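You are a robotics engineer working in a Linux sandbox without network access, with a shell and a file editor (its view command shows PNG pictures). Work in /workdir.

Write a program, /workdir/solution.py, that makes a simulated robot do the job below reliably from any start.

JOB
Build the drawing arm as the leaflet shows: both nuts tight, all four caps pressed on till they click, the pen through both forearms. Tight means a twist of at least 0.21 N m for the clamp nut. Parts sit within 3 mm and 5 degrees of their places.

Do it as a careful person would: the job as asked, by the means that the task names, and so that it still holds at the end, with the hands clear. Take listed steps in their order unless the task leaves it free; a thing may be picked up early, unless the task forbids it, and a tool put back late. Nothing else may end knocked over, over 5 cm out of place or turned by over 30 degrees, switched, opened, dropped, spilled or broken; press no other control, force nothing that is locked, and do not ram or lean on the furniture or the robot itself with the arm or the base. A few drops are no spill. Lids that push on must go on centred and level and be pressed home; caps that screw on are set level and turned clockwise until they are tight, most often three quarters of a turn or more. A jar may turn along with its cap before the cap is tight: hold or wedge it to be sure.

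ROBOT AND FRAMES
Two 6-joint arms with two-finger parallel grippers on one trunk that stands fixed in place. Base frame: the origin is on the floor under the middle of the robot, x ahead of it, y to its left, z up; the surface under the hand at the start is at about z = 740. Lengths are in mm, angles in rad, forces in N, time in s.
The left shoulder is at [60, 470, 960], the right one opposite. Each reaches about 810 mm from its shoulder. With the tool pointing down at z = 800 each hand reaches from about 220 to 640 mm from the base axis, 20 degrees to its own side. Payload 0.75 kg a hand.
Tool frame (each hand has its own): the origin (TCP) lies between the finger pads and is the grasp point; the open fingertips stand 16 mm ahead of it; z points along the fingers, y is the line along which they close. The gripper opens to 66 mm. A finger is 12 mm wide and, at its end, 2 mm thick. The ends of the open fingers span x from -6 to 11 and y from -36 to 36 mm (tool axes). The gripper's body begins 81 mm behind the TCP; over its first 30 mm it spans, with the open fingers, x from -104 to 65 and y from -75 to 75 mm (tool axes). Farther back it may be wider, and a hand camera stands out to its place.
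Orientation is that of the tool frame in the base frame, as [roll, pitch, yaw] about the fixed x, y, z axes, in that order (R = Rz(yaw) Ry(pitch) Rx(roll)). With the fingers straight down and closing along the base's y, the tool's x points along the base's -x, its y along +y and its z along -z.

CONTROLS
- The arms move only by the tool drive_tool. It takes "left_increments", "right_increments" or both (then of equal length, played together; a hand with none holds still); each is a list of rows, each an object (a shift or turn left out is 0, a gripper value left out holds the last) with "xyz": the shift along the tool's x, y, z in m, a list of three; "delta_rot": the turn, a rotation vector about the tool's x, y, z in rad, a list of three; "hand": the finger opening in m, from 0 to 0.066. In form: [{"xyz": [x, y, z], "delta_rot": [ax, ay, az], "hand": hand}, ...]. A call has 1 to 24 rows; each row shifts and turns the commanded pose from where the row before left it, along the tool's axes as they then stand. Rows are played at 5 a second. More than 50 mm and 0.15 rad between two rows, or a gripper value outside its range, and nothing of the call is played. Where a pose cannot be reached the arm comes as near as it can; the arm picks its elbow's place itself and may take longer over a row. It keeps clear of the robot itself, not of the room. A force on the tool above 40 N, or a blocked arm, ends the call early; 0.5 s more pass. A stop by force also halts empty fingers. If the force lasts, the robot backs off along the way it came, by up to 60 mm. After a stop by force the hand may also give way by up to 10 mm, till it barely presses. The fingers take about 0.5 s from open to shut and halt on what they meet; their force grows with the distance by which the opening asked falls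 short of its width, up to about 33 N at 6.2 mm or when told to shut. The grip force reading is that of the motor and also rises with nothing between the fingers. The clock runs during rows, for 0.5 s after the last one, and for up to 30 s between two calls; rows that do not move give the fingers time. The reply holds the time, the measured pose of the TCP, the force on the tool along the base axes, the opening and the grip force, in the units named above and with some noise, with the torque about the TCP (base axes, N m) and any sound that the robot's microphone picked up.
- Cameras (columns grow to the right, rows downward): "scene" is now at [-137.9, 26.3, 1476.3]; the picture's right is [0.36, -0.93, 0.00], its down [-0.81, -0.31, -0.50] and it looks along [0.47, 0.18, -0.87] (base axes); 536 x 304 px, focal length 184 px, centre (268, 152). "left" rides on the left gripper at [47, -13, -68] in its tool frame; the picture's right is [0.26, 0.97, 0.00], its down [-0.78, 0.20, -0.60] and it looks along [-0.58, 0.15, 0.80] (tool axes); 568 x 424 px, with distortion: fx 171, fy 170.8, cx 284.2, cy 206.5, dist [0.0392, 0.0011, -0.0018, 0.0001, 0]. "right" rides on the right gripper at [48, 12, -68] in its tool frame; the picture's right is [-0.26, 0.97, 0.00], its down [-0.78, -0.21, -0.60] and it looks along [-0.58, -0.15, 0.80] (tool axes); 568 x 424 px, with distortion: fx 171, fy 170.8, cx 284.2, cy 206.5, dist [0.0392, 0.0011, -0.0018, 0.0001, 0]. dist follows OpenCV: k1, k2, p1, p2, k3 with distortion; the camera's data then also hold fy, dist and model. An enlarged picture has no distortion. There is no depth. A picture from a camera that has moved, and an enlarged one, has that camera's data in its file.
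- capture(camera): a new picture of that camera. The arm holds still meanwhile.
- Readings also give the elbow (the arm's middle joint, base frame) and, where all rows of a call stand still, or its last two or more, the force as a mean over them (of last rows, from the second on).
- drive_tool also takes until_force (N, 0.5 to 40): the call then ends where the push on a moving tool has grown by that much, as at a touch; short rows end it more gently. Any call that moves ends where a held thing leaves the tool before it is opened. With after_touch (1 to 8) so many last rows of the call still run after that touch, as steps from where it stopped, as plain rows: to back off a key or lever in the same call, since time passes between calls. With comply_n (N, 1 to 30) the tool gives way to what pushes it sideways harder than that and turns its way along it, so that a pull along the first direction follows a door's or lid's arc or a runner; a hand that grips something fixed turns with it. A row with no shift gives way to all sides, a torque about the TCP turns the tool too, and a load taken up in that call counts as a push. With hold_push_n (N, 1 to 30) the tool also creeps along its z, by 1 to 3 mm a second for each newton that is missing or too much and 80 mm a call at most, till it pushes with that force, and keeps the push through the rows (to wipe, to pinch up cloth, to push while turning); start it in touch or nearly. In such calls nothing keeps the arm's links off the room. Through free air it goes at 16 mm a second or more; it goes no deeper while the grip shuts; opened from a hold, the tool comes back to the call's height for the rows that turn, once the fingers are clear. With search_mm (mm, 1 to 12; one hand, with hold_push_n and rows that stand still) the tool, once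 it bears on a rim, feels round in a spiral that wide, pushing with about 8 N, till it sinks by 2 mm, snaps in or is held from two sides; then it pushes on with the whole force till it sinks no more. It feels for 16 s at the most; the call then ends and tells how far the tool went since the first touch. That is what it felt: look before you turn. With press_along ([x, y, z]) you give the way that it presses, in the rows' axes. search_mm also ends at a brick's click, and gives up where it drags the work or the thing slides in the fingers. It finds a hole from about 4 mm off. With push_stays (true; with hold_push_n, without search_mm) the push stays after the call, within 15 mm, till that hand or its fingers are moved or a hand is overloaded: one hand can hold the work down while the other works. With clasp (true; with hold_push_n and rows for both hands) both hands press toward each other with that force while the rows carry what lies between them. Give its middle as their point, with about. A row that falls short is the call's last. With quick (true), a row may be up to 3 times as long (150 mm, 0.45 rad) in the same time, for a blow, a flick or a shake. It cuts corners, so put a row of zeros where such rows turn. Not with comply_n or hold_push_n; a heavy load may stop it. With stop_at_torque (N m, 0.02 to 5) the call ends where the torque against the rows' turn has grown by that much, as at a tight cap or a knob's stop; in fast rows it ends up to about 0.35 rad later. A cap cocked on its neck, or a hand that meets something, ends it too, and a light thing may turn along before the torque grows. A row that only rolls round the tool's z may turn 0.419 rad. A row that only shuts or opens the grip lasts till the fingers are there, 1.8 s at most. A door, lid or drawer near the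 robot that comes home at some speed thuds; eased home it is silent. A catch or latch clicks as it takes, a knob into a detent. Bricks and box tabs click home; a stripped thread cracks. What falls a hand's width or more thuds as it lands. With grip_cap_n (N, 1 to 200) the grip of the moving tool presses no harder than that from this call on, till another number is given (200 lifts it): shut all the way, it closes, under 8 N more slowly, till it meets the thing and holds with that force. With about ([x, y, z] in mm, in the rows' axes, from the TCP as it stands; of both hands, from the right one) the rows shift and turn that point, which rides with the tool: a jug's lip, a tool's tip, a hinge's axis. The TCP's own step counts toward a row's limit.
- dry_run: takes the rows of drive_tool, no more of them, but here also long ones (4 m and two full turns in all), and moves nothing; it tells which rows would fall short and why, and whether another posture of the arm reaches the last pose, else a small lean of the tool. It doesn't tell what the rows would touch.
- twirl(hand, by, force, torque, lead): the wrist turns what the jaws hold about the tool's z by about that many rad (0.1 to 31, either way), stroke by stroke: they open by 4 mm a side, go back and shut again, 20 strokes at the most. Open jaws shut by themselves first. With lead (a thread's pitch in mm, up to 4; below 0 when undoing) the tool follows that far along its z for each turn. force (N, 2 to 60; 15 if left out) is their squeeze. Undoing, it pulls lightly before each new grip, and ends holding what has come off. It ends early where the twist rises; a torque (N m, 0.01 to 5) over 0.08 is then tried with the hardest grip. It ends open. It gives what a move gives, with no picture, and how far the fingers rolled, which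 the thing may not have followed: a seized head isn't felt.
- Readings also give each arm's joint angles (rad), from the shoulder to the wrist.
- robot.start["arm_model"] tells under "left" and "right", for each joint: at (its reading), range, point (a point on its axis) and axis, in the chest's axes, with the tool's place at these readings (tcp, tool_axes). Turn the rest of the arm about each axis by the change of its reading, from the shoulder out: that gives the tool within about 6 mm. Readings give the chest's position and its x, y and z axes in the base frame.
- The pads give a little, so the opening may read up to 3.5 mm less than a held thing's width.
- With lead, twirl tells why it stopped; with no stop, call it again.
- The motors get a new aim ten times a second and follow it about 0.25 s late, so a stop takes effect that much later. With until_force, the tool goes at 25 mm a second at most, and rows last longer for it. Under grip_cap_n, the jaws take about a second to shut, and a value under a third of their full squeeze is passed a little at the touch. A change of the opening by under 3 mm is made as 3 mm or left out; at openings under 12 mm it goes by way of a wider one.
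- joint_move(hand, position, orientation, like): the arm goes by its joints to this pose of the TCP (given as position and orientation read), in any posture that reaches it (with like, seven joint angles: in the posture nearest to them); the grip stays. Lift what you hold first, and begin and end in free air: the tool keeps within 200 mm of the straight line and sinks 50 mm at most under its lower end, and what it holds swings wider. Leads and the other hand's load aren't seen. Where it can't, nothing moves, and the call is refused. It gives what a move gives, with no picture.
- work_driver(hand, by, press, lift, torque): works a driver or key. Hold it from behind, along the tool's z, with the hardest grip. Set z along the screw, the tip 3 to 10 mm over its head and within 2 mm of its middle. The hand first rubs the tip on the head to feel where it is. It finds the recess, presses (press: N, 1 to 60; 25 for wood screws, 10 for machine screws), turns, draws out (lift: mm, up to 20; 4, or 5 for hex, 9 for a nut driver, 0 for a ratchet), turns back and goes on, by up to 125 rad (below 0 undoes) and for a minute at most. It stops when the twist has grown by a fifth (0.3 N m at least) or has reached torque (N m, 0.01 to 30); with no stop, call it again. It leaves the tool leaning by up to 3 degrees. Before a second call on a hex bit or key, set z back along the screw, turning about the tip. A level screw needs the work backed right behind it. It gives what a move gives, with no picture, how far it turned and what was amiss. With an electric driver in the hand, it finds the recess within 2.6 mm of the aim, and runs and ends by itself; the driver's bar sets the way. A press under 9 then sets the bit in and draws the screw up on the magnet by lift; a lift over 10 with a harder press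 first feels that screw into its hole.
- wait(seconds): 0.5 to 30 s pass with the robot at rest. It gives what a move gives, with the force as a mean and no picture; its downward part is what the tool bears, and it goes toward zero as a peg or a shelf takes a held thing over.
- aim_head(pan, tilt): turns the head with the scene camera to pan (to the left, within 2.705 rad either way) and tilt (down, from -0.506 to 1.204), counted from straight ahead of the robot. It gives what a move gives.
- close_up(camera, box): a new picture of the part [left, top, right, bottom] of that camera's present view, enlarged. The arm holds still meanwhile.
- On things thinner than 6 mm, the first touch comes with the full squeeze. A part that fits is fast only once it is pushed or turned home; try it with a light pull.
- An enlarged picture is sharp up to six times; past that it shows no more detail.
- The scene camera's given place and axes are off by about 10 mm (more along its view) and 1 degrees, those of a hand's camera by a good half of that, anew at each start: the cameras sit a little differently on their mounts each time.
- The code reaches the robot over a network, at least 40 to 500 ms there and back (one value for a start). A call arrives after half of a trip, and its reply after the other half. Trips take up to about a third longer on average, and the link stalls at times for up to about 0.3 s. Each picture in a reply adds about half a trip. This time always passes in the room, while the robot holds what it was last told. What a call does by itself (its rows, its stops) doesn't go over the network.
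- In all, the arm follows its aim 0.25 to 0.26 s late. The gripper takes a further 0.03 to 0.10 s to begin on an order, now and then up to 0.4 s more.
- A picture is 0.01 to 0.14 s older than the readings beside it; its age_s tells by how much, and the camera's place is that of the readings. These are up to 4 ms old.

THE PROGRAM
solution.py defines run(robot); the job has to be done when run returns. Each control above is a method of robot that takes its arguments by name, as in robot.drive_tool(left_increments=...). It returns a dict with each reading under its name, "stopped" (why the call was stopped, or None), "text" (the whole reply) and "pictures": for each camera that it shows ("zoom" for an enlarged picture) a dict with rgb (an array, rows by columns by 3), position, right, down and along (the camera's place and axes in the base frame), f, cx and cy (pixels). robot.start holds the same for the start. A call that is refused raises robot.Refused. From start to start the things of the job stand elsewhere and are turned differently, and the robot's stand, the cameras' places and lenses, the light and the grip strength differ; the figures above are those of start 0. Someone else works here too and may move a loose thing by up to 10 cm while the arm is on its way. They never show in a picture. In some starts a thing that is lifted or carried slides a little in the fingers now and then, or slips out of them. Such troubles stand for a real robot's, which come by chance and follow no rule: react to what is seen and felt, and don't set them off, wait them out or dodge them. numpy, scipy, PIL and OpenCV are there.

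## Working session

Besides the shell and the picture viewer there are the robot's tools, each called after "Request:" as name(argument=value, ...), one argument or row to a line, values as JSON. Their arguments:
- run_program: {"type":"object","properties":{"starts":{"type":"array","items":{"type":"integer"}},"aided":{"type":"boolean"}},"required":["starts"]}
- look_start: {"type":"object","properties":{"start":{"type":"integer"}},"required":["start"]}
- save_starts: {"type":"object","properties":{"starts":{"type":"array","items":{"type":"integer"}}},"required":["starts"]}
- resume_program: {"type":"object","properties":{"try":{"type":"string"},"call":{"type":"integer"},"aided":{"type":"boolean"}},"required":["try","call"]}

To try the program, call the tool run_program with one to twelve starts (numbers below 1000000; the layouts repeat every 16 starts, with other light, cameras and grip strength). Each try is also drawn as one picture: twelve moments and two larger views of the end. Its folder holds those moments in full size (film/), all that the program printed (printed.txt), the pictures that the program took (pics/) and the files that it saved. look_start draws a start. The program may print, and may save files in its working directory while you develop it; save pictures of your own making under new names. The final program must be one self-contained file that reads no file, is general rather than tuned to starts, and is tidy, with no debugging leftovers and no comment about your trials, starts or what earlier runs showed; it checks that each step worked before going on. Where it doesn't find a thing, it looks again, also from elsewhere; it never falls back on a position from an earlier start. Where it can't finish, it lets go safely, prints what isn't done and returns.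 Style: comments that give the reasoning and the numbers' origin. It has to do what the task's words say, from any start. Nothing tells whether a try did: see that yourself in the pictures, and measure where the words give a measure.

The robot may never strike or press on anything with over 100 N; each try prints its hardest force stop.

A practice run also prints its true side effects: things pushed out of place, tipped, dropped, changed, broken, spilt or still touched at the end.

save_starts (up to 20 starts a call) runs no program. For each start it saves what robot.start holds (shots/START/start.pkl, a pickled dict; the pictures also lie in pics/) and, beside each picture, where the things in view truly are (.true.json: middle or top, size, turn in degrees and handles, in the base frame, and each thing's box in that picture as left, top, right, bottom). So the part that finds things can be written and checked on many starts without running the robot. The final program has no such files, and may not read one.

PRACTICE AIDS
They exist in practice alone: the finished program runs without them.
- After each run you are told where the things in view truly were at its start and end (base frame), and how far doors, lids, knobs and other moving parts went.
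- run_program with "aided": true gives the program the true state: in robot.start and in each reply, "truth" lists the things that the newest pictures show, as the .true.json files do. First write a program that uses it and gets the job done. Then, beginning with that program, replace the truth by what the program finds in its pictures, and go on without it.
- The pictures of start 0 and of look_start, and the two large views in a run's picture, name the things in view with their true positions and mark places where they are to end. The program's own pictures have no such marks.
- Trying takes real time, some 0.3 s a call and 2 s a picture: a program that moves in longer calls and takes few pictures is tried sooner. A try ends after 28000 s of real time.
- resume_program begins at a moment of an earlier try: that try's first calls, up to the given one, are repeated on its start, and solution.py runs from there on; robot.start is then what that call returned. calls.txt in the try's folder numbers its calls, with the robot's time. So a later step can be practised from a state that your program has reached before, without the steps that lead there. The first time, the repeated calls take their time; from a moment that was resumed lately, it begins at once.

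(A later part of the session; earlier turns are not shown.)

```bash
cd /workdir && ls && wc -l src/* t/*
```

```text
an1.py
an10.py
an11.py
an12.py
an13.py
an14.py
an2.py
an3.py
an4.py
an5.py
an6.py
an7.py
an8.py
an9.py
ba0.py
build.py
dev.py
last.sh
lib0.py
lib1.py
m_base.py
m_parts.py
mont.py
old_chain.py
pics
plot.py
runs
shots
solution.py
src
start0
t
tri.py
v
   236 src/a_geom.py
   180 src/b_vision.py
   172 src/c_kit.py
   252 src/d_arm.py
    56 src/e_calibrate.py
   173 src/f_world.py
   161 src/g_plan.py
   210 src/h_work.py
   239 src/i_build.py
    20 t/cal.py
    35 t/cal2.py
    55 t/dbg.py
    65 t/exp1.py
    43 t/ilc.py
    13 t/main1.py
    48 t/rig.py
  1958 total
```

```bash
cd /workdir && cat src/a_geom.py src/b_vision.py src/c_kit.py
```

```text
import collections
import functools
import itertools
import math

import cv2
import numpy as np
from scipy.optimize import least_squares
from scipy.spatial.transform import Rotation

# ----------------------------------------------------------------------------------------------
# Poses: 4 x 4 matrices, lengths in mm.
# ----------------------------------------------------------------------------------------------

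X, Y, Z = np.eye(3)
inv = np.linalg.inv
rad = np.radians


def norm(v):
    return float(np.linalg.norm(v))


def unit(v):
    return v / np.maximum(np.linalg.norm(v, axis=-1, keepdims=True), 1e-12)


def wrap(angle, period=2 * np.pi):
    return (angle + period / 2) % period - period / 2


def frame(place=(0, 0, 0), axes=np.eye(3)):
    pose = np.eye(4)
    pose[:3, :3], pose[:3, 3] = axes, place
    return pose


def shift(x=0.0, y=0.0, z=0.0):
    return frame((x, y, z))


def turn(vector):
    return frame(axes=cv2.Rodrigues(np.asarray(vector, float))[0])


def flat(x, y, z, yaw=0.0):
    """The pose of something that stands level."""
    return shift(x, y, z) @ turn(Z * yaw)


def at(pose, points):
    return np.asarray(points, float) @ pose[:3, :3].T + pose[:3, 3]


def yaw_of(pose):
    return float(np.arctan2(pose[1, 0] - pose[0, 1], pose[0, 0] + pose[1, 1]))


def tilt_of(pose):
    return float(np.arccos(np.clip(pose[2, 2], -1, 1)))


def twist(pose):
    """A pose as six numbers: its shift and its rotation vector."""
    return np.r_[pose[:3, 3], Rotation.from_matrix(pose[:3, :3]).as_rotvec()]


def untwist(six):
    return frame(six[:3], Rotation.from_rotvec(six[3:]).as_matrix())


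def gap(a, b):
    """The shift and the turn, both in the outer axes, that lead from pose a to pose b."""
    return np.r_[b[:3, 3] - a[:3, 3], Rotation.from_matrix(b[:3, :3] @ a[:3, :3].T).as_rotvec()]


def moved(pose, six):
    """The pose after a shift and a turn about its own origin, both given in the outer axes."""
    return frame(pose[:3, 3] + six[:3], turn(six[3:])[:3, :3] @ pose[:3, :3])


def cross(a, b):
    return np.array([a[1] * b[2] - a[2] * b[1], a[2] * b[0] - a[0] * b[2], a[0] * b[1] - a[1] * b[0]])


def angle_about(axis, a, b):
    """The turn about an axis that brings a as near to b as it can."""
    return math.atan2(axis @ cross(a, b), a @ b - (a @ axis) * (b @ axis))


def swing(a, b):
    """The shortest turn that takes direction a to direction b."""
    axis = np.cross(a, b)
    return turn(unit(axis) * np.arctan2(norm(axis), a @ b))


# ----------------------------------------------------------------------------------------------
# Shapes: solids that hide things, and edges that a camera can see.
# ----------------------------------------------------------------------------------------------

class Shape:
    """A rigid thing made of convex blocks and upright cylinders, in its own frame."""

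    def __init__(self, spacing=1.5):
        self.spacing = spacing
        self.blocks, self.cylinders = [], []
        # One row a sample: point, tangent, the normals of the two faces that meet there, rounding.
        self.edges = np.zeros((0, 13))
        self.pieces = []  # the corners of each solid

    def corners(self):
        return np.vstack(self.pieces)

    def _add(self, points, *rest):
        n = len(points)
        columns = [np.broadcast_to(c, (n, 3)) for c in rest[:3]] + [np.full((n, 1), rest[3])]
        self.edges = np.vstack([self.edges, np.hstack([points] + columns)])

    def line(self, a, b, face1, face2, rounding=0.0):
        a, b = np.asarray(a, float), np.asarray(b, float)
        n = max(2, int(round(norm(b - a) / self.spacing)))
        steps = (np.arange(n)[:, None] + 0.5) / n
        self._add(a + steps * (b - a), unit(b - a), face1, face2, rounding)
        return self

    def rim(self, x, y, z, radius, up=1, hole=False, rounding=0.0):
        n = max(20, int(2 * np.pi * radius / self.spacing))
        angle = np.arange(n) * 2 * np.pi / n
        out = np.c_[np.cos(angle), np.sin(angle), 0 * angle]
        self._add([x, y, z] + radius * out, np.cross(Z, out), up * Z, -out if hole else out, rounding)
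        return self

    def box(self, xs, ys, zs, rounding=0.0, pose=np.eye(4), solid=True):
        limits = np.sort(np.array([xs, ys, zs], float), axis=1)
        axes = pose[:3, :3].T
        for k in range(3):
            i, j = (k + 1) % 3, (k + 2) % 3
            for si in (0, 1):
                for sj in (0, 1):
                    ends = np.zeros((2, 3))
                    ends[:, k] = limits[k] + [rounding, -rounding]
                    ends[:, i], ends[:, j] = limits[i, si], limits[j, sj]
                    self.line(*at(pose, ends), axes[i] * (2 * si - 1), axes[j] * (2 * sj - 1), rounding)
        corners = at(pose, np.array(np.meshgrid(*limits)).reshape(3, -1).T)
        if solid:
            normals = np.vstack([axes, -axes])
            self.blocks.append((normals, (corners @ normals.T).max(0)))
            self.pieces.append(corners)
        return self

    def taper(self, foot, head):
        """A convex solid between two polygons with as many corners each."""
        corners, n = np.vstack([foot, head]).astype(float), len(foot)
        faces = [list(range(n)), list(range(n, 2 * n))] + [[k, (k + 1) % n, n + (k + 1) % n, n + k] for k in range(n)]
        normals = np.array([np.linalg.svd(corners[f] - corners[f].mean(0))[2][2] for f in faces])
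        normals *= np.sign(((np.array([corners[f].mean(0) for f in faces]) - corners.mean(0)) * normals).sum(1))[:, None]
        for i, j in itertools.combinations(range(n + 2), 2):
            shared = sorted(set(faces[i]) & set(faces[j]))
            if len(shared) == 2:
                self.line(*corners[shared], normals[i], normals[j])
        self.blocks.append((normals, (corners @ normals.T).max(0)))
        self.pieces.append(corners)
        return self

    def cylinder(self, x, y, radius, z0, z1, rounding=0.0):
        self.cylinders.append((x, y, radius, z0, z1))
        angle = np.arange(12) * np.pi / 6
        ring = np.c_[x + radius * np.cos(angle), y + radius * np.sin(angle)]
        self.pieces.append(np.vstack([np.c_[ring, np.full(12, z)] for z in (z0, z1)]))
        return self.rim(x, y, z0, radius, -1, rounding=rounding).rim(x, y, z1, radius, rounding=rounding)

    def join(self, other, edges=True):
        self.blocks += other.blocks
        self.cylinders += other.cylinders
        self.pieces += other.pieces
        self.edges = np.vstack([self.edges, other.edges]) if edges else self.edges
        return self

    def holds(self, points, margin):
        """Whether any of the points lies in this shape, grown by the margin."""
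        for normals, offsets in self.blocks:
            if (points @ normals.T < offsets + margin).all(1).any():
                return True
        for x, y, radius, z0, z1 in self.cylinders:
            if ((np.hypot(points[:, 0] - x, points[:, 1] - y) < radius + margin)
                    & (points[:, 2] > z0 - margin) & (points[:, 2] < z1 + margin)).any():
                return True
        return False

    def hides(self, points, eye, margin):
        """Which points this shape, grown by the margin, hides from the eye (all in its frame)."""
        way = eye - points
        hidden = np.zeros(len(points), bool)
        with np.errstate(divide='ignore', invalid='ignore'):
            for normals, offsets in self.blocks:
                rate = way @ normals.T + 1e-12
                t = (offsets + margin - points @ normals.T) / rate
                hidden |= np.where(rate < 0, t, 0).max(1).clip(0) < np.where(rate > 0, t, 1).min(1).clip(None, 1)
            for x, y, radius, z0, z1 in self.cylinders:
                off = points[:, :2] - [x, y]
                a, b = (way[:, :2] ** 2).sum(1) + 1e-12, (off * way[:, :2]).sum(1)
                root = np.sqrt(b * b - a * ((off ** 2).sum(1) - (radius + margin) ** 2))
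                ends = np.sort((np.array([z0 - margin, z1 + margin]) - points[:, 2:]) / (way[:, 2:] + 1e-12))
                hidden |= (np.maximum((-b - root) / a, ends[:, 0]).clip(0)
                           < np.minimum((-b + root) / a, ends[:, 1]).clip(None, 1))
        return hidden

    def seen_edges(self, eye):
        """The edge samples that face the eye: points, tangents, and whether each is on the outline."""
        point, tangent, face1, face2 = np.split(self.edges[:, :12], 4, axis=1)
        rounding = self.edges[:, 12:]
        sight = unit(eye - point)
        front1, front2 = (face1 * sight).sum(1) > 0.03, (face2 * sight).sum(1) > 0.03
        outline = front1 ^ front2
        middle = unit(face1 + face2)
        across = unit(np.cross(tangent, sight))
        flip = np.where((across * middle).sum(1, keepdims=True) < 0, -1, 1)
        # A rounded edge shows where the line of sight grazes it, or else at its middle.
        point = point - rounding * (face1 + face2 - np.where(outline[:, None], across * flip, middle))
        keep = front1 | front2
        points, tangents, outlines = [point[keep]], [(tangent * flip)[keep]], [outline[keep]]
        for x, y, radius, z0, z1 in self.cylinders:
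            off = eye[:2] - [x, y]
            n = int((z1 - z0) / self.spacing)
            if norm(off) > radius and n > 1:
                for side in (1, -1):
                    angle = np.arctan2(off[1], off[0]) + side * np.arccos(radius / norm(off))
                    height = z0 + (np.arange(n) + 0.5) / n * (z1 - z0)
                    points.append(np.c_[np.full((n, 2), [x, y] + radius * np.array([np.cos(angle), np.sin(angle)])),
                                        height])
                    tangents.append(np.tile(side * Z, (n, 1)))
                    outlines.append(np.ones(n, bool))
        point, tangent, outline = np.vstack(points), np.vstack(tangents), np.concatenate(outlines)
        keep = ~self.hides(point, eye, -0.45)
        return point[keep], tangent[keep], outline[keep]
# ----------------------------------------------------------------------------------------------
# Pictures, and fitting shapes to the edges in them.
# ----------------------------------------------------------------------------------------------

class View:
    """One enlarged (so undistorted) picture with its camera's pose."""

    def __init__(self, picture, gain=1.0):
        self.rgb, self.gain = picture['rgb'], gain
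        self.f, self.centre = picture['f'], np.array([picture['cx'], picture['cy']])
        self.size = np.array(self.rgb.shape[1::-1])
        self.pose = camera_pose(picture)
        self.smooth = cv2.GaussianBlur(self.rgb.astype(np.float32), (0, 0), 0.8)
        self.blockers = []  # (shape, pose, margin) of what rides with the camera
        self.responses = {}

    def pixels(self, points):
        """Pixel places of points given in the camera's frame."""
        return self.centre + self.f * points[..., :2] / np.maximum(points[..., 2:], 1.0)

    def project(self, points):
        return self.pixels(at(inv(self.pose), points))

    def on_level(self, pixel, height):
        """Where the rays through these pixels meet a level plane."""
        pixel = np.asarray(pixel, float)
        way = np.concatenate([(pixel - self.centre) / self.f, np.ones_like(pixel[..., :1])], -1) @ self.pose[:3, :3].T
        return self.pose[:3, 3] + way * (height - self.pose[2, 3]) / way[..., 2:]

    def inside(self, pixel, margin=3):
        return ((pixel > margin) & (pixel < self.size - 1 - margin)).all(-1)

    def sample(self, pixel, image=None):
        pixel = pixel.astype(np.float32)
        return cv2.remap(self.smooth if image is None else image, pixel[..., 0], pixel[..., 1],
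                         cv2.INTER_LINEAR, borderMode=cv2.BORDER_REPLICATE)

    def hsv(self):
        return cv2.cvtColor((self.smooth * self.gain / 255).astype(np.float32), cv2.COLOR_RGB2HSV)

    def painted(self, *paints):
        """Which pixels show one of these paints."""
        if paints not in self.responses:
            hue, saturation, value = np.moveaxis(self.hsv, 2, 0)
            self.responses[paints] = np.any([((hue - h0) % 360 <= h1 - h0) & (saturation >= s0) & (saturation <= s1)
                                             & (value >= v0) & (value <= v1)
                                             for h0, h1, s0, s1, v0, v1 in paints], 0).astype(np.uint8)
        return self.responses[paints]


def camera_pose(picture):
    axes = np.array([picture['right'], picture['down'], picture['along']]).T
    return frame(picture['position'], Rotation.from_matrix(axes).as_matrix())


def edge_samples(view, shape, pose, blockers=()):
    """Visible edge samples: points in the shape's frame, pixels, outward pixel normals, outline flags."""
    to_camera = inv(view.pose) @ pose
    point, tangent, outline = shape.seen_edges(inv(to_camera)[:3, 3])
    seen = at(to_camera, point)
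    pixel = view.pixels(seen)
    along = view.pixels(at(to_camera, point + 0.1 * tangent)) - pixel
    # An edge that points nearly at the camera is too short in the picture to be measured.
    keep = view.inside(pixel) & (seen[:, 2] > 10) & (np.linalg.norm(along, axis=1) > 0.025 * view.f / seen[:, 2])
    for other, other_pose, margin in [*view.blockers, *blockers]:
        index = np.flatnonzero(keep)
        keep[index] = ~other.hides(at(inv(other_pose) @ pose, point[index]),
                                   at(inv(other_pose), view.pose[:3, 3]), margin)
    normal = unit(along[:, ::-1] * [-1, 1])
    return point[keep], pixel[keep], normal[keep], outline[keep]


def edge_candidates(view, pixel, normal, reach):
    """The four clearest colour steps along each normal: their offsets (px) and strengths (0 to 1)."""
    offsets = np.arange(-reach - 2, reach + 3, 1.0)
    line = pixel[:, None] + offsets[:, None] * normal[:, None]
    side = normal[:, None, ::-1] * [1, -1]
    colour = sum(view.sample(line + k * side) for k in (-1.5, 0, 1.5)) / 3
    step = np.linalg.norm(colour[:, 2:] - colour[:, :-2], axis=2)
    # Steps in a dark place are smaller, so they are measured against the brightness there.
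    contrast = step / (colour[:, 1:-1].mean(2) + 40)
    a, b, c = step[:, :-2], step[:, 1:-1], step[:, 2:]
    peak = (b > a) & (b >= c)
    strength = np.where(peak, contrast[:, 1:-1], 0)
    place = offsets[2:-2] + 0.5 * (a - c) / np.minimum(a - 2 * b + c, -1e-6)
    best = np.argsort(-strength, axis=1)[:, :4]
    strength = np.take_along_axis(strength, best, 1)
    return np.take_along_axis(place, best, 1), np.clip((strength - 0.03) / 0.15, 0, 1)


def fit(sights, pose, spread, reaches=(8, 4, 3), prior=None):
    """Refines the pose of a rigid group so that its edges lie on the pictures' edges.

    sights: (view, shape, the shape's pose in the group, blockers) for each shape and picture.
    spread: the doubt of the prior pose along and about the group's axes (mm, rad).
    Returns the pose, the share of the edge samples that found an edge within about a pixel, and
    the information (inverse covariance) of the pose in the group's axes.
    """
    prior = pose if prior is None else prior
    stiffness = np.diag(1 / np.square(np.maximum(spread, 1e-5)))
    share, hessian = 0.0, stiffness
    for reach in reaches:
        matches = []
        for view, shape, offset, blockers in sights:
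            point, pixel, normal, _ = edge_samples(view, shape, pose @ offset, blockers)
            if len(point):
                matches.append((view, at(offset, point), pixel, normal) + edge_candidates(view, pixel, normal, reach))
        if not matches:
            return pose, 0.0, stiffness
        for width in np.geomspace(max(reach / 2, 1.0), max(reach / 5, 0.6), 5):
            hessian, gradient = stiffness.copy(), stiffness @ twist(inv(pose) @ prior)
            hits = []
            for view, point, pixel, normal, place, strength in matches:
                to_camera = inv(view.pose) @ pose
                seen = at(to_camera, point)
                miss = place - ((view.pixels(seen) - pixel) * normal).sum(1, keepdims=True)
                weight = strength * np.exp(-0.5 * (miss / width) ** 2)
                hits.append(((strength > 0.05) & (np.abs(miss) < 1.3)).any(1))
                weight /= weight.sum(1, keepdims=True) + 0.15
                slope = np.c_[normal, -(normal * seen[:, :2]).sum(1) / seen[:, 2]] * view.f / seen[:, 2:]
                slope = slope @ to_camera[:3, :3]
                jacobian = np.c_[slope, np.cross(point, slope)]
                # Neighbouring samples share their errors, so each counts as if good to 2 px only.
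                hessian += jacobian.T @ (jacobian * weight.sum(1, keepdims=True)) / (2 * max(width, 1)) ** 2
                gradient += jacobian.T @ (weight * miss).sum(1) / (2 * max(width, 1)) ** 2
            pose = pose @ untwist(np.linalg.solve(hessian, gradient))
            share = float(np.concatenate(hits).mean())
    return pose, share, hessian


def edge_maps(view, step):
    """For eight directions, how clear an edge of that direction lies at or next to each pixel (0 to 1)."""
    if step not in view.responses:
        small = cv2.resize(view.smooth, None, fx=1 / step, fy=1 / step, interpolation=cv2.INTER_AREA)
        across, down = (cv2.Sobel(small, -1, *order) / 4 for order in ((1, 0), (0, 1)))
        maps = []
        for angle in np.arange(8) * np.pi / 8:
            c, s = math.cos(angle), math.sin(angle)
            response = np.linalg.norm(c * across + s * down, axis=2) - np.linalg.norm(c * down - s * across, axis=2)
            response = cv2.dilate(np.clip(response / (small.mean(2) + 40) / 0.2, 0, 1), np.ones((3, 3)))
            maps.append(np.pad(cv2.GaussianBlur(response, (0, 0), 1.2), 64))
        view.responses[step] = maps
    return view.responses[step]


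def slide(view, shape, pose, reach, blockers=(), level=True):
    """Shifts a shape across the picture, by up to reach mm, to where it lies best on edges: (score, pose).

    It keeps its height, or with level false its distance from the camera.
    """
    _, pixel, normal, _ = edge_samples(view, shape, pose, blockers)
    if len(pixel) < 10:
        return 0.0, pose
    depth = at(inv(view.pose) @ pose, shape.corners.mean(0))[2]
    step = 1 if np.ptp(pixel, axis=0).max() < 60 else 2
    n = int(np.clip(reach * view.f / depth / step, 1, 60))
    maps, every = edge_maps(view, step), len(pixel) // 300 + 1
    sector = np.round(np.arctan2(normal[:, 1], normal[:, 0]) * 8 / np.pi).astype(int) % 8
    corner = np.round((pixel + 0.5) / step - 0.5).astype(int) + 64 - n
    score = np.mean([maps[k][v:v + 2 * n + 1, u:u + 2 * n + 1] for k, (u, v) in zip(sector[::every], corner[::every])], 0)
    v, u = np.unravel_index(score.argmax(), score.shape)
    move = view.pose[:3, :2] @ [u - n, v - n] * step * depth / view.f
    sight = unit(at(pose, shape.corners.mean(0)) + move - view.pose[:3, 3])
    if level and sight[2] < -0.2:
        move -= sight * move[2] / sight[2]
    return float(score.max()), frame(move) @ pose


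def stitch(pictures):
    """One picture from enlarged ones that a camera took without moving."""
    f = min(picture['f'] for picture in pictures)
    spans = np.array([(np.array([[0, 0], p['rgb'].shape[1::-1]]) - [p['cx'], p['cy']]) * f / p['f'] for p in pictures])
    centre, size = -spans[:, 0].min(0), (spans[:, 1].max(0) - spans[:, 0].min(0)).astype(int)
    rgb = np.zeros((size[1], size[0], 3), np.uint8)
    for p in pictures:
        scale = f / p['f']
        warp = np.c_[scale * np.eye(2), centre - scale * np.array([p['cx'], p['cy']])]
        cv2.warpAffine(p['rgb'], warp, tuple(size), rgb, borderMode=cv2.BORDER_TRANSPARENT)
    return {**pictures[0], 'rgb': rgb, 'f': f, 'cx': centre[0], 'cy': centre[1]}
# ----------------------------------------------------------------------------------------------
# The kit. Sizes were measured on close-ups of the parts. A part's frame has z up as it is built
# in, with the origin on its underside, on the axis of the hole that it is put on by.
# The base's frame has its origin under the plate's middle and x toward the studs.
# ----------------------------------------------------------------------------------------------

TABLE, MAT = 740.0, 750.0          # the table's top, and that of the mat which the kit lies on
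STUD = np.array([67.0, 57.2])      # the left stud; the right side mirrors the left one
POCKET = np.array([52.7, 30.1])    # the left pocket's middle
SLATE_X = -76.2                    # the middle between the slate's guides
SHAFT_X = -10.0                    # a servo's shaft, from the servo's middle
UPPER, FORE = 65.0, 105.0          # from joint to joint on an upper arm and on a forearm


def base_shape():
    shape = Shape().box((-117.5, 117.5), (-100, 100), (2, 10), 0.8).box((90, 114), (-40, 40), (10, 22), 1.5)
    for side in (1, -1):
        x, y = STUD * [1, side]
        shape.cylinder(x, y, 7, 10, 45.2).cylinder(x, y, 4, 45.2, 68.1).rim(x, y, 69, 3)
        pocket = shift(*POCKET * [1, side])
        shape.box((-23.4, 23.4), (-13.35, 13.35), (10, 22), 0.3, pocket, solid=False)
        for k in (1, -1):
            shape.line(*at(pocket, [(-20.4, k * 10.4, 22), (20.4, k * 10.4, 22)]), Z, -k * Y)
            shape.line(*at(pocket, [(k * 20.4, -10.4, 22), (k * 20.4, 10.4, 22)]), Z, -k * X)
            shape.join(Shape().box((-23.4, 23.4), (k * 10.4, k * 13.35), (10, 22), 0, pocket), edges=False)
            shape.join(Shape().box((k * 20.4, k * 23.4), (-13.35, 13.35), (10, 22), 0, pocket), edges=False)
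            shape.box((SLATE_X + k * 28.8, SLATE_X + k * 33.8), (side * 30.2, side * 50), (10, 14), 0.3)
        shape.box((SLATE_X - 20, SLATE_X + 20), (side * 55.9, side * 60.9), (10, 14), 0.3)
    return shape


def servo_shape():
    shape = Shape(1).box((-20, 20), (-10, 10), (0, 36), 1).cylinder(SHAFT_X, 0, 7.5, 36, 38)
    shape.box((-3.7, 3.7), (-3.7, 3.7), (38, 51.2), 0, flat(SHAFT_X, 0, 0, np.pi / 4))
    shape.cylinder(SHAFT_X, 0, 2.8, 51.2, 59).rim(SHAFT_X, 0, 60, 1.8)
    for z, k in itertools.product((14.3, 25.3), (1, -1)):  # the purple band
        shape.line((-19, k * 10, z), (19, k * 10, z), k * Y, k * Y).line((k * 20, -9, z), (k * 20, 9, z), k * X, k * X)
    return shape


def upper_arm_shape():
    shape = Shape(1).box((-9, 9), (-9, 9), (0, 14), 0.3).box((9, UPPER), (-9, 9), (0, 8), 0.6)
    shape.cylinder(UPPER, 0, 9, 0, 8, 0.5).cylinder(UPPER, 0, 4, 8, 34.8).rim(UPPER, 0, 36, 2.8)
    for k in range(4):
        a, b, inward = at(turn(Z * k * np.pi / 2), [(3.9, -3.9, 14), (3.9, 3.9, 14), -X])
        shape.line(a, b, Z, inward)
    return shape


def forearm_shape(foot):
    shape = Shape(1).box((5, FORE - 8), (-7, 7), (0, 10), 0.8)
    shape.cylinder(0, 0, 9, 0, 10, 0.4).cylinder(FORE, 0, 11, 0, 10, 0.4)
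    shape.rim(0, 0, 10, 4.2, hole=True, rounding=0.3).rim(FORE, 0, 10, 6, hole=True, rounding=0.3)
    return shape.cylinder(82.4, 0, 2.4, -40, 0, 0.8) if foot else shape


def cap_shape(radius):
    shape = Shape(1).cylinder(0, 0, radius, 0, 10.8).rim(0, 0, 7.6, radius).rim(0, 0, 0, 3.5, -1, hole=True)
    shape.pieces[0] = np.vstack([shape.pieces[0], [0, 0, 13]])  # the dome's top
    return shape


def bush_shape(radius, hole, low, high, rounding):
    shape = Shape(1).cylinder(0, 0, radius, low, high, rounding)
    return shape.rim(0, 0, high, hole, hole=True, rounding=rounding).rim(0, 0, low, hole, -1, True, rounding)


def bar_shape():
    shape = Shape(1).box((-70, 70), (-9, 9), (0, 8), 0.4)
    return shape.rim(STUD[1], 0, 8, 4.6, hole=True).rim(-STUD[1], 0, 8, 4.6, hole=True)


def pen_shape():
    shape = Shape(1).cylinder(0, 0, 5.5, 12, 105, 1.0)
    shape.pieces.append(np.zeros((1, 3)))  # the tip
    return shape


BASE = base_shape()
MAT_SHAPE = Shape(6).box((-182, 167), (-391, 425.5), (-10, 0))  # in the frame of the base as it first stands
LEAFLET = Shape().box((192, 400), (-230, 230), (0, 300)).corners  # in the same frame, with room to spare

# Paints: hue (degrees), saturation and value, each from and to, with the mat's colour scaled to MAT_COLOUR.
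MAT_COLOUR = np.array([105.0, 125.0, 140.0])
TEAL, PURPLE, GREEN = (160, 198, 0.43, 1, 0.2, 9), (250, 295, 0.3, 1, 0.15, 9), (105, 155, 0.3, 1, 0.15, 9)
YELLOW, ORANGE, RED = (40, 62, 0.55, 1, 0.35, 9), (14, 33, 0.55, 1, 0.35, 9), (340, 372, 0.4, 1, 0.2, 9)
BLUE, BLACK, BRASS = (208, 235, 0.5, 1, 0.25, 9), (0, 360, 0, 0.3, 0, 0.43), (30, 62, 0.5, 1, 0.12, 9)
WHITE, GREY = (0, 360, 0, 0.16, 0.6, 9), (0, 360, 0, 0.14, 0.3, 9)

UPRIGHT, OVER = np.eye(4), turn(X * np.pi)
SIDES = [turn(X * np.pi / 2), turn(-X * np.pi / 2)]
ENDS = [turn(Y * np.pi / 2), turn(-Y * np.pi / 2)]


class Kind:
    """What is known about one kind of part.

    rests: the ways it can lie. fold: how many turns about its z look alike (24 for round parts).
    grips: (middle of the pads, line of closing, width, cost). stand: (height it is kept at, the stand's shape).
    marks: (paint, points that show it) to find the part by, where that is not simply its one paint at its middle.
    """

    def __init__(self, name, count, shape, paints, rests, fold, grips, stand=None, marks=()):
        self.name, self.count, self.shape, self.paints = name, count, shape, paints
        self.rests, self.fold, self.grips, self.stand, self.marks = rests, fold, grips, stand, marks
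        self.middle = (shape.corners.min(0) + shape.corners.max(0)) / 2
        self.radius = float(np.linalg.norm(shape.corners - self.middle, axis=1).max())
        self.alike = [turn(Z * 2 * np.pi * k / fold) for k in range(fold)]

    def lying(self, rest, x, y, level, yaw):
        """Its pose when it lies on a level with its middle at x, y."""
        pose = turn(Z * yaw) @ rest
        return frame([*([x, y] - at(pose, self.middle)[:2]), level - at(pose, self.shape.corners)[:, 2].min()]) @ pose


def along(places, height, width, best):
    """Grips across a long part; the farther from the best place, the more a push turns it in the fingers."""
    return [((x, 0, height), Y, width, abs(x - best) / 60) for x in places]


FOREARM_GRIPS = along([22, 38, 54, 70], 5.5, 14, 0) + [((0, 0, 5.5), turn(Z * a)[:3, 1], 18, abs(a)) for a in (0, -0.2, 0.2, -0.4, 0.4)]


def sleepers(places, length):
    shape = Shape(3)
    for x in places:
        shape.box((x - 5, x + 5), (-length / 2, length / 2), (-8, -0.5))
    return 8.0, shape


SERVO = Kind('servo', 2, servo_shape(), [PURPLE, BLACK, BRASS], [UPRIGHT] + SIDES + ENDS, 1,
             along([8, 0], 27, 20, 4) + [((0, 0, 27), X, 40, 0.2), ((0, 0, 19), X, 40, 0.3), ((0, 0, 19), Y, 20, 0.3)],
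             marks=[(BRASS, [(SHAFT_X, 0, z) for z in (43, 47, 51, 55)]),
                    (PURPLE, [(k * x, k * y, 20) for x, y in ((20, 0), (10, 10), (-10, 10)) for k in (1, -1)])])
SLATE = Kind('slate', 1, Shape().box((-55, 55), (-28, 28), (0, 6), 0.6), [WHITE], [UPRIGHT], 2,
             along([0, -12, 12], 5.5, 56, 0), sleepers((-35, 35), 68))
BAR = Kind('clamp bar', 1, bar_shape(), [GREY], [UPRIGHT], 2, along([0, -15, 15, -44, 44], 5.5, 18, 0), sleepers((-30, 30), 32))
NUT = Kind('nut', 2, bush_shape(14, 4.4, 2, 14, 0), [PURPLE], [UPRIGHT, SIDES[0]], 24, [((0, 0, 8), Y, 28, 0)])
UPPER_ARM = Kind('upper arm', 2, upper_arm_shape(), [YELLOW], [UPRIGHT, turn(Y * 0.33) @ OVER] + SIDES, 1,
                 along([0], 7, 18, 0) + along([18, 32, 46], 5.5, 18, 0) + [((UPPER, 0, 25), X, 8, 1.5)])
SHAFT_CAP = Kind('shaft cap', 2, cap_shape(9), [GREEN], [UPRIGHT, OVER, SIDES[0]], 24, [((0, 0, 6.5), Y, 18, 0)])
RING = Kind('ring', 2, bush_shape(9, 4.2, 0, 10, 0.4), [WHITE], [UPRIGHT, SIDES[0]], 24, [((0, 0, 5.5), Y, 18, 0)])
FOOTED = Kind('footed forearm', 1, forearm_shape(True), [BLUE], [UPRIGHT, OVER] + SIDES, 1,
              FOREARM_GRIPS + [((82.4, 0, -22), X, 4.8, 1.5)],
              (40.0, Shape(3).cylinder(0, 0, 8, -40, -0.5).cylinder(0, 0, 3.5, -0.5, 10)))
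PLAIN = Kind('plain forearm', 1, forearm_shape(False), [ORANGE], [UPRIGHT], 1,
             FOREARM_GRIPS, sleepers((23, 83), 32))
ELBOW_CAP = Kind('elbow cap', 2, cap_shape(7.5), [RED], [UPRIGHT, OVER, SIDES[0]], 24, [((0, 0, 6.5), Y, 15, 0)])
PEN = Kind('pen', 1, pen_shape(), [GREEN], [UPRIGHT, SIDES[0]], 24, [((0, 0, 88), Y, 11, 0), ((0, 0, 76), Y, 11, 0.3)],
           (0.0, Shape(3).box((-17, 17), (-17, 17), (0, 36))), [(GREEN, [(0, 0, z) for z in (45, 70, 95)])])
KINDS = [SERVO, SLATE, BAR, NUT, UPPER_ARM, SHAFT_CAP, RING, FOOTED, PLAIN, ELBOW_CAP, PEN]


@functools.lru_cache(None)
def fingers_shape(opening):
    """Both fingers in the tool's frame: a wedge at the tip, and a thicker root behind it."""
    shape = Shape(2)
    for side in (1, -1):
        def section(z, x0, x1, thickness):
            inner, outer = side * (opening / 2 + 0.2), side * (opening / 2 + 0.2 + thickness)
            return [(x0, inner, z), (x1, inner, z), (x1, outer, z), (x0, outer, z)]
        shape.taper(section(16, -1.6, 8.2, 2.5), section(-35, -11.3, 21.2, 13.7))
        shape.taper(section(-35, -11.3, 27, 15), section(-55, -16, 31, 20))
        shape.taper(section(-55, -16, 31, 20), section(-81, -20, 22, 20))
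    return shape


# The gripper's body within the bounds that the robot's description gives: the fingers' rail, the
# bracket on the -x side, and the hand's camera on its stalk.
PALM = (Shape(5).box((-32, 32), (-75, 75), (-115, -81)).box((-104, -32), (-26, 26), (-150, -95))
        .box((32, 65), (-26, 26), (-95, -58)).box((-45, 45), (-45, 45), (-230, -115)))
PAD = np.array([3.4, 0, 12])  # the point of the pads that a part is gripped at
```

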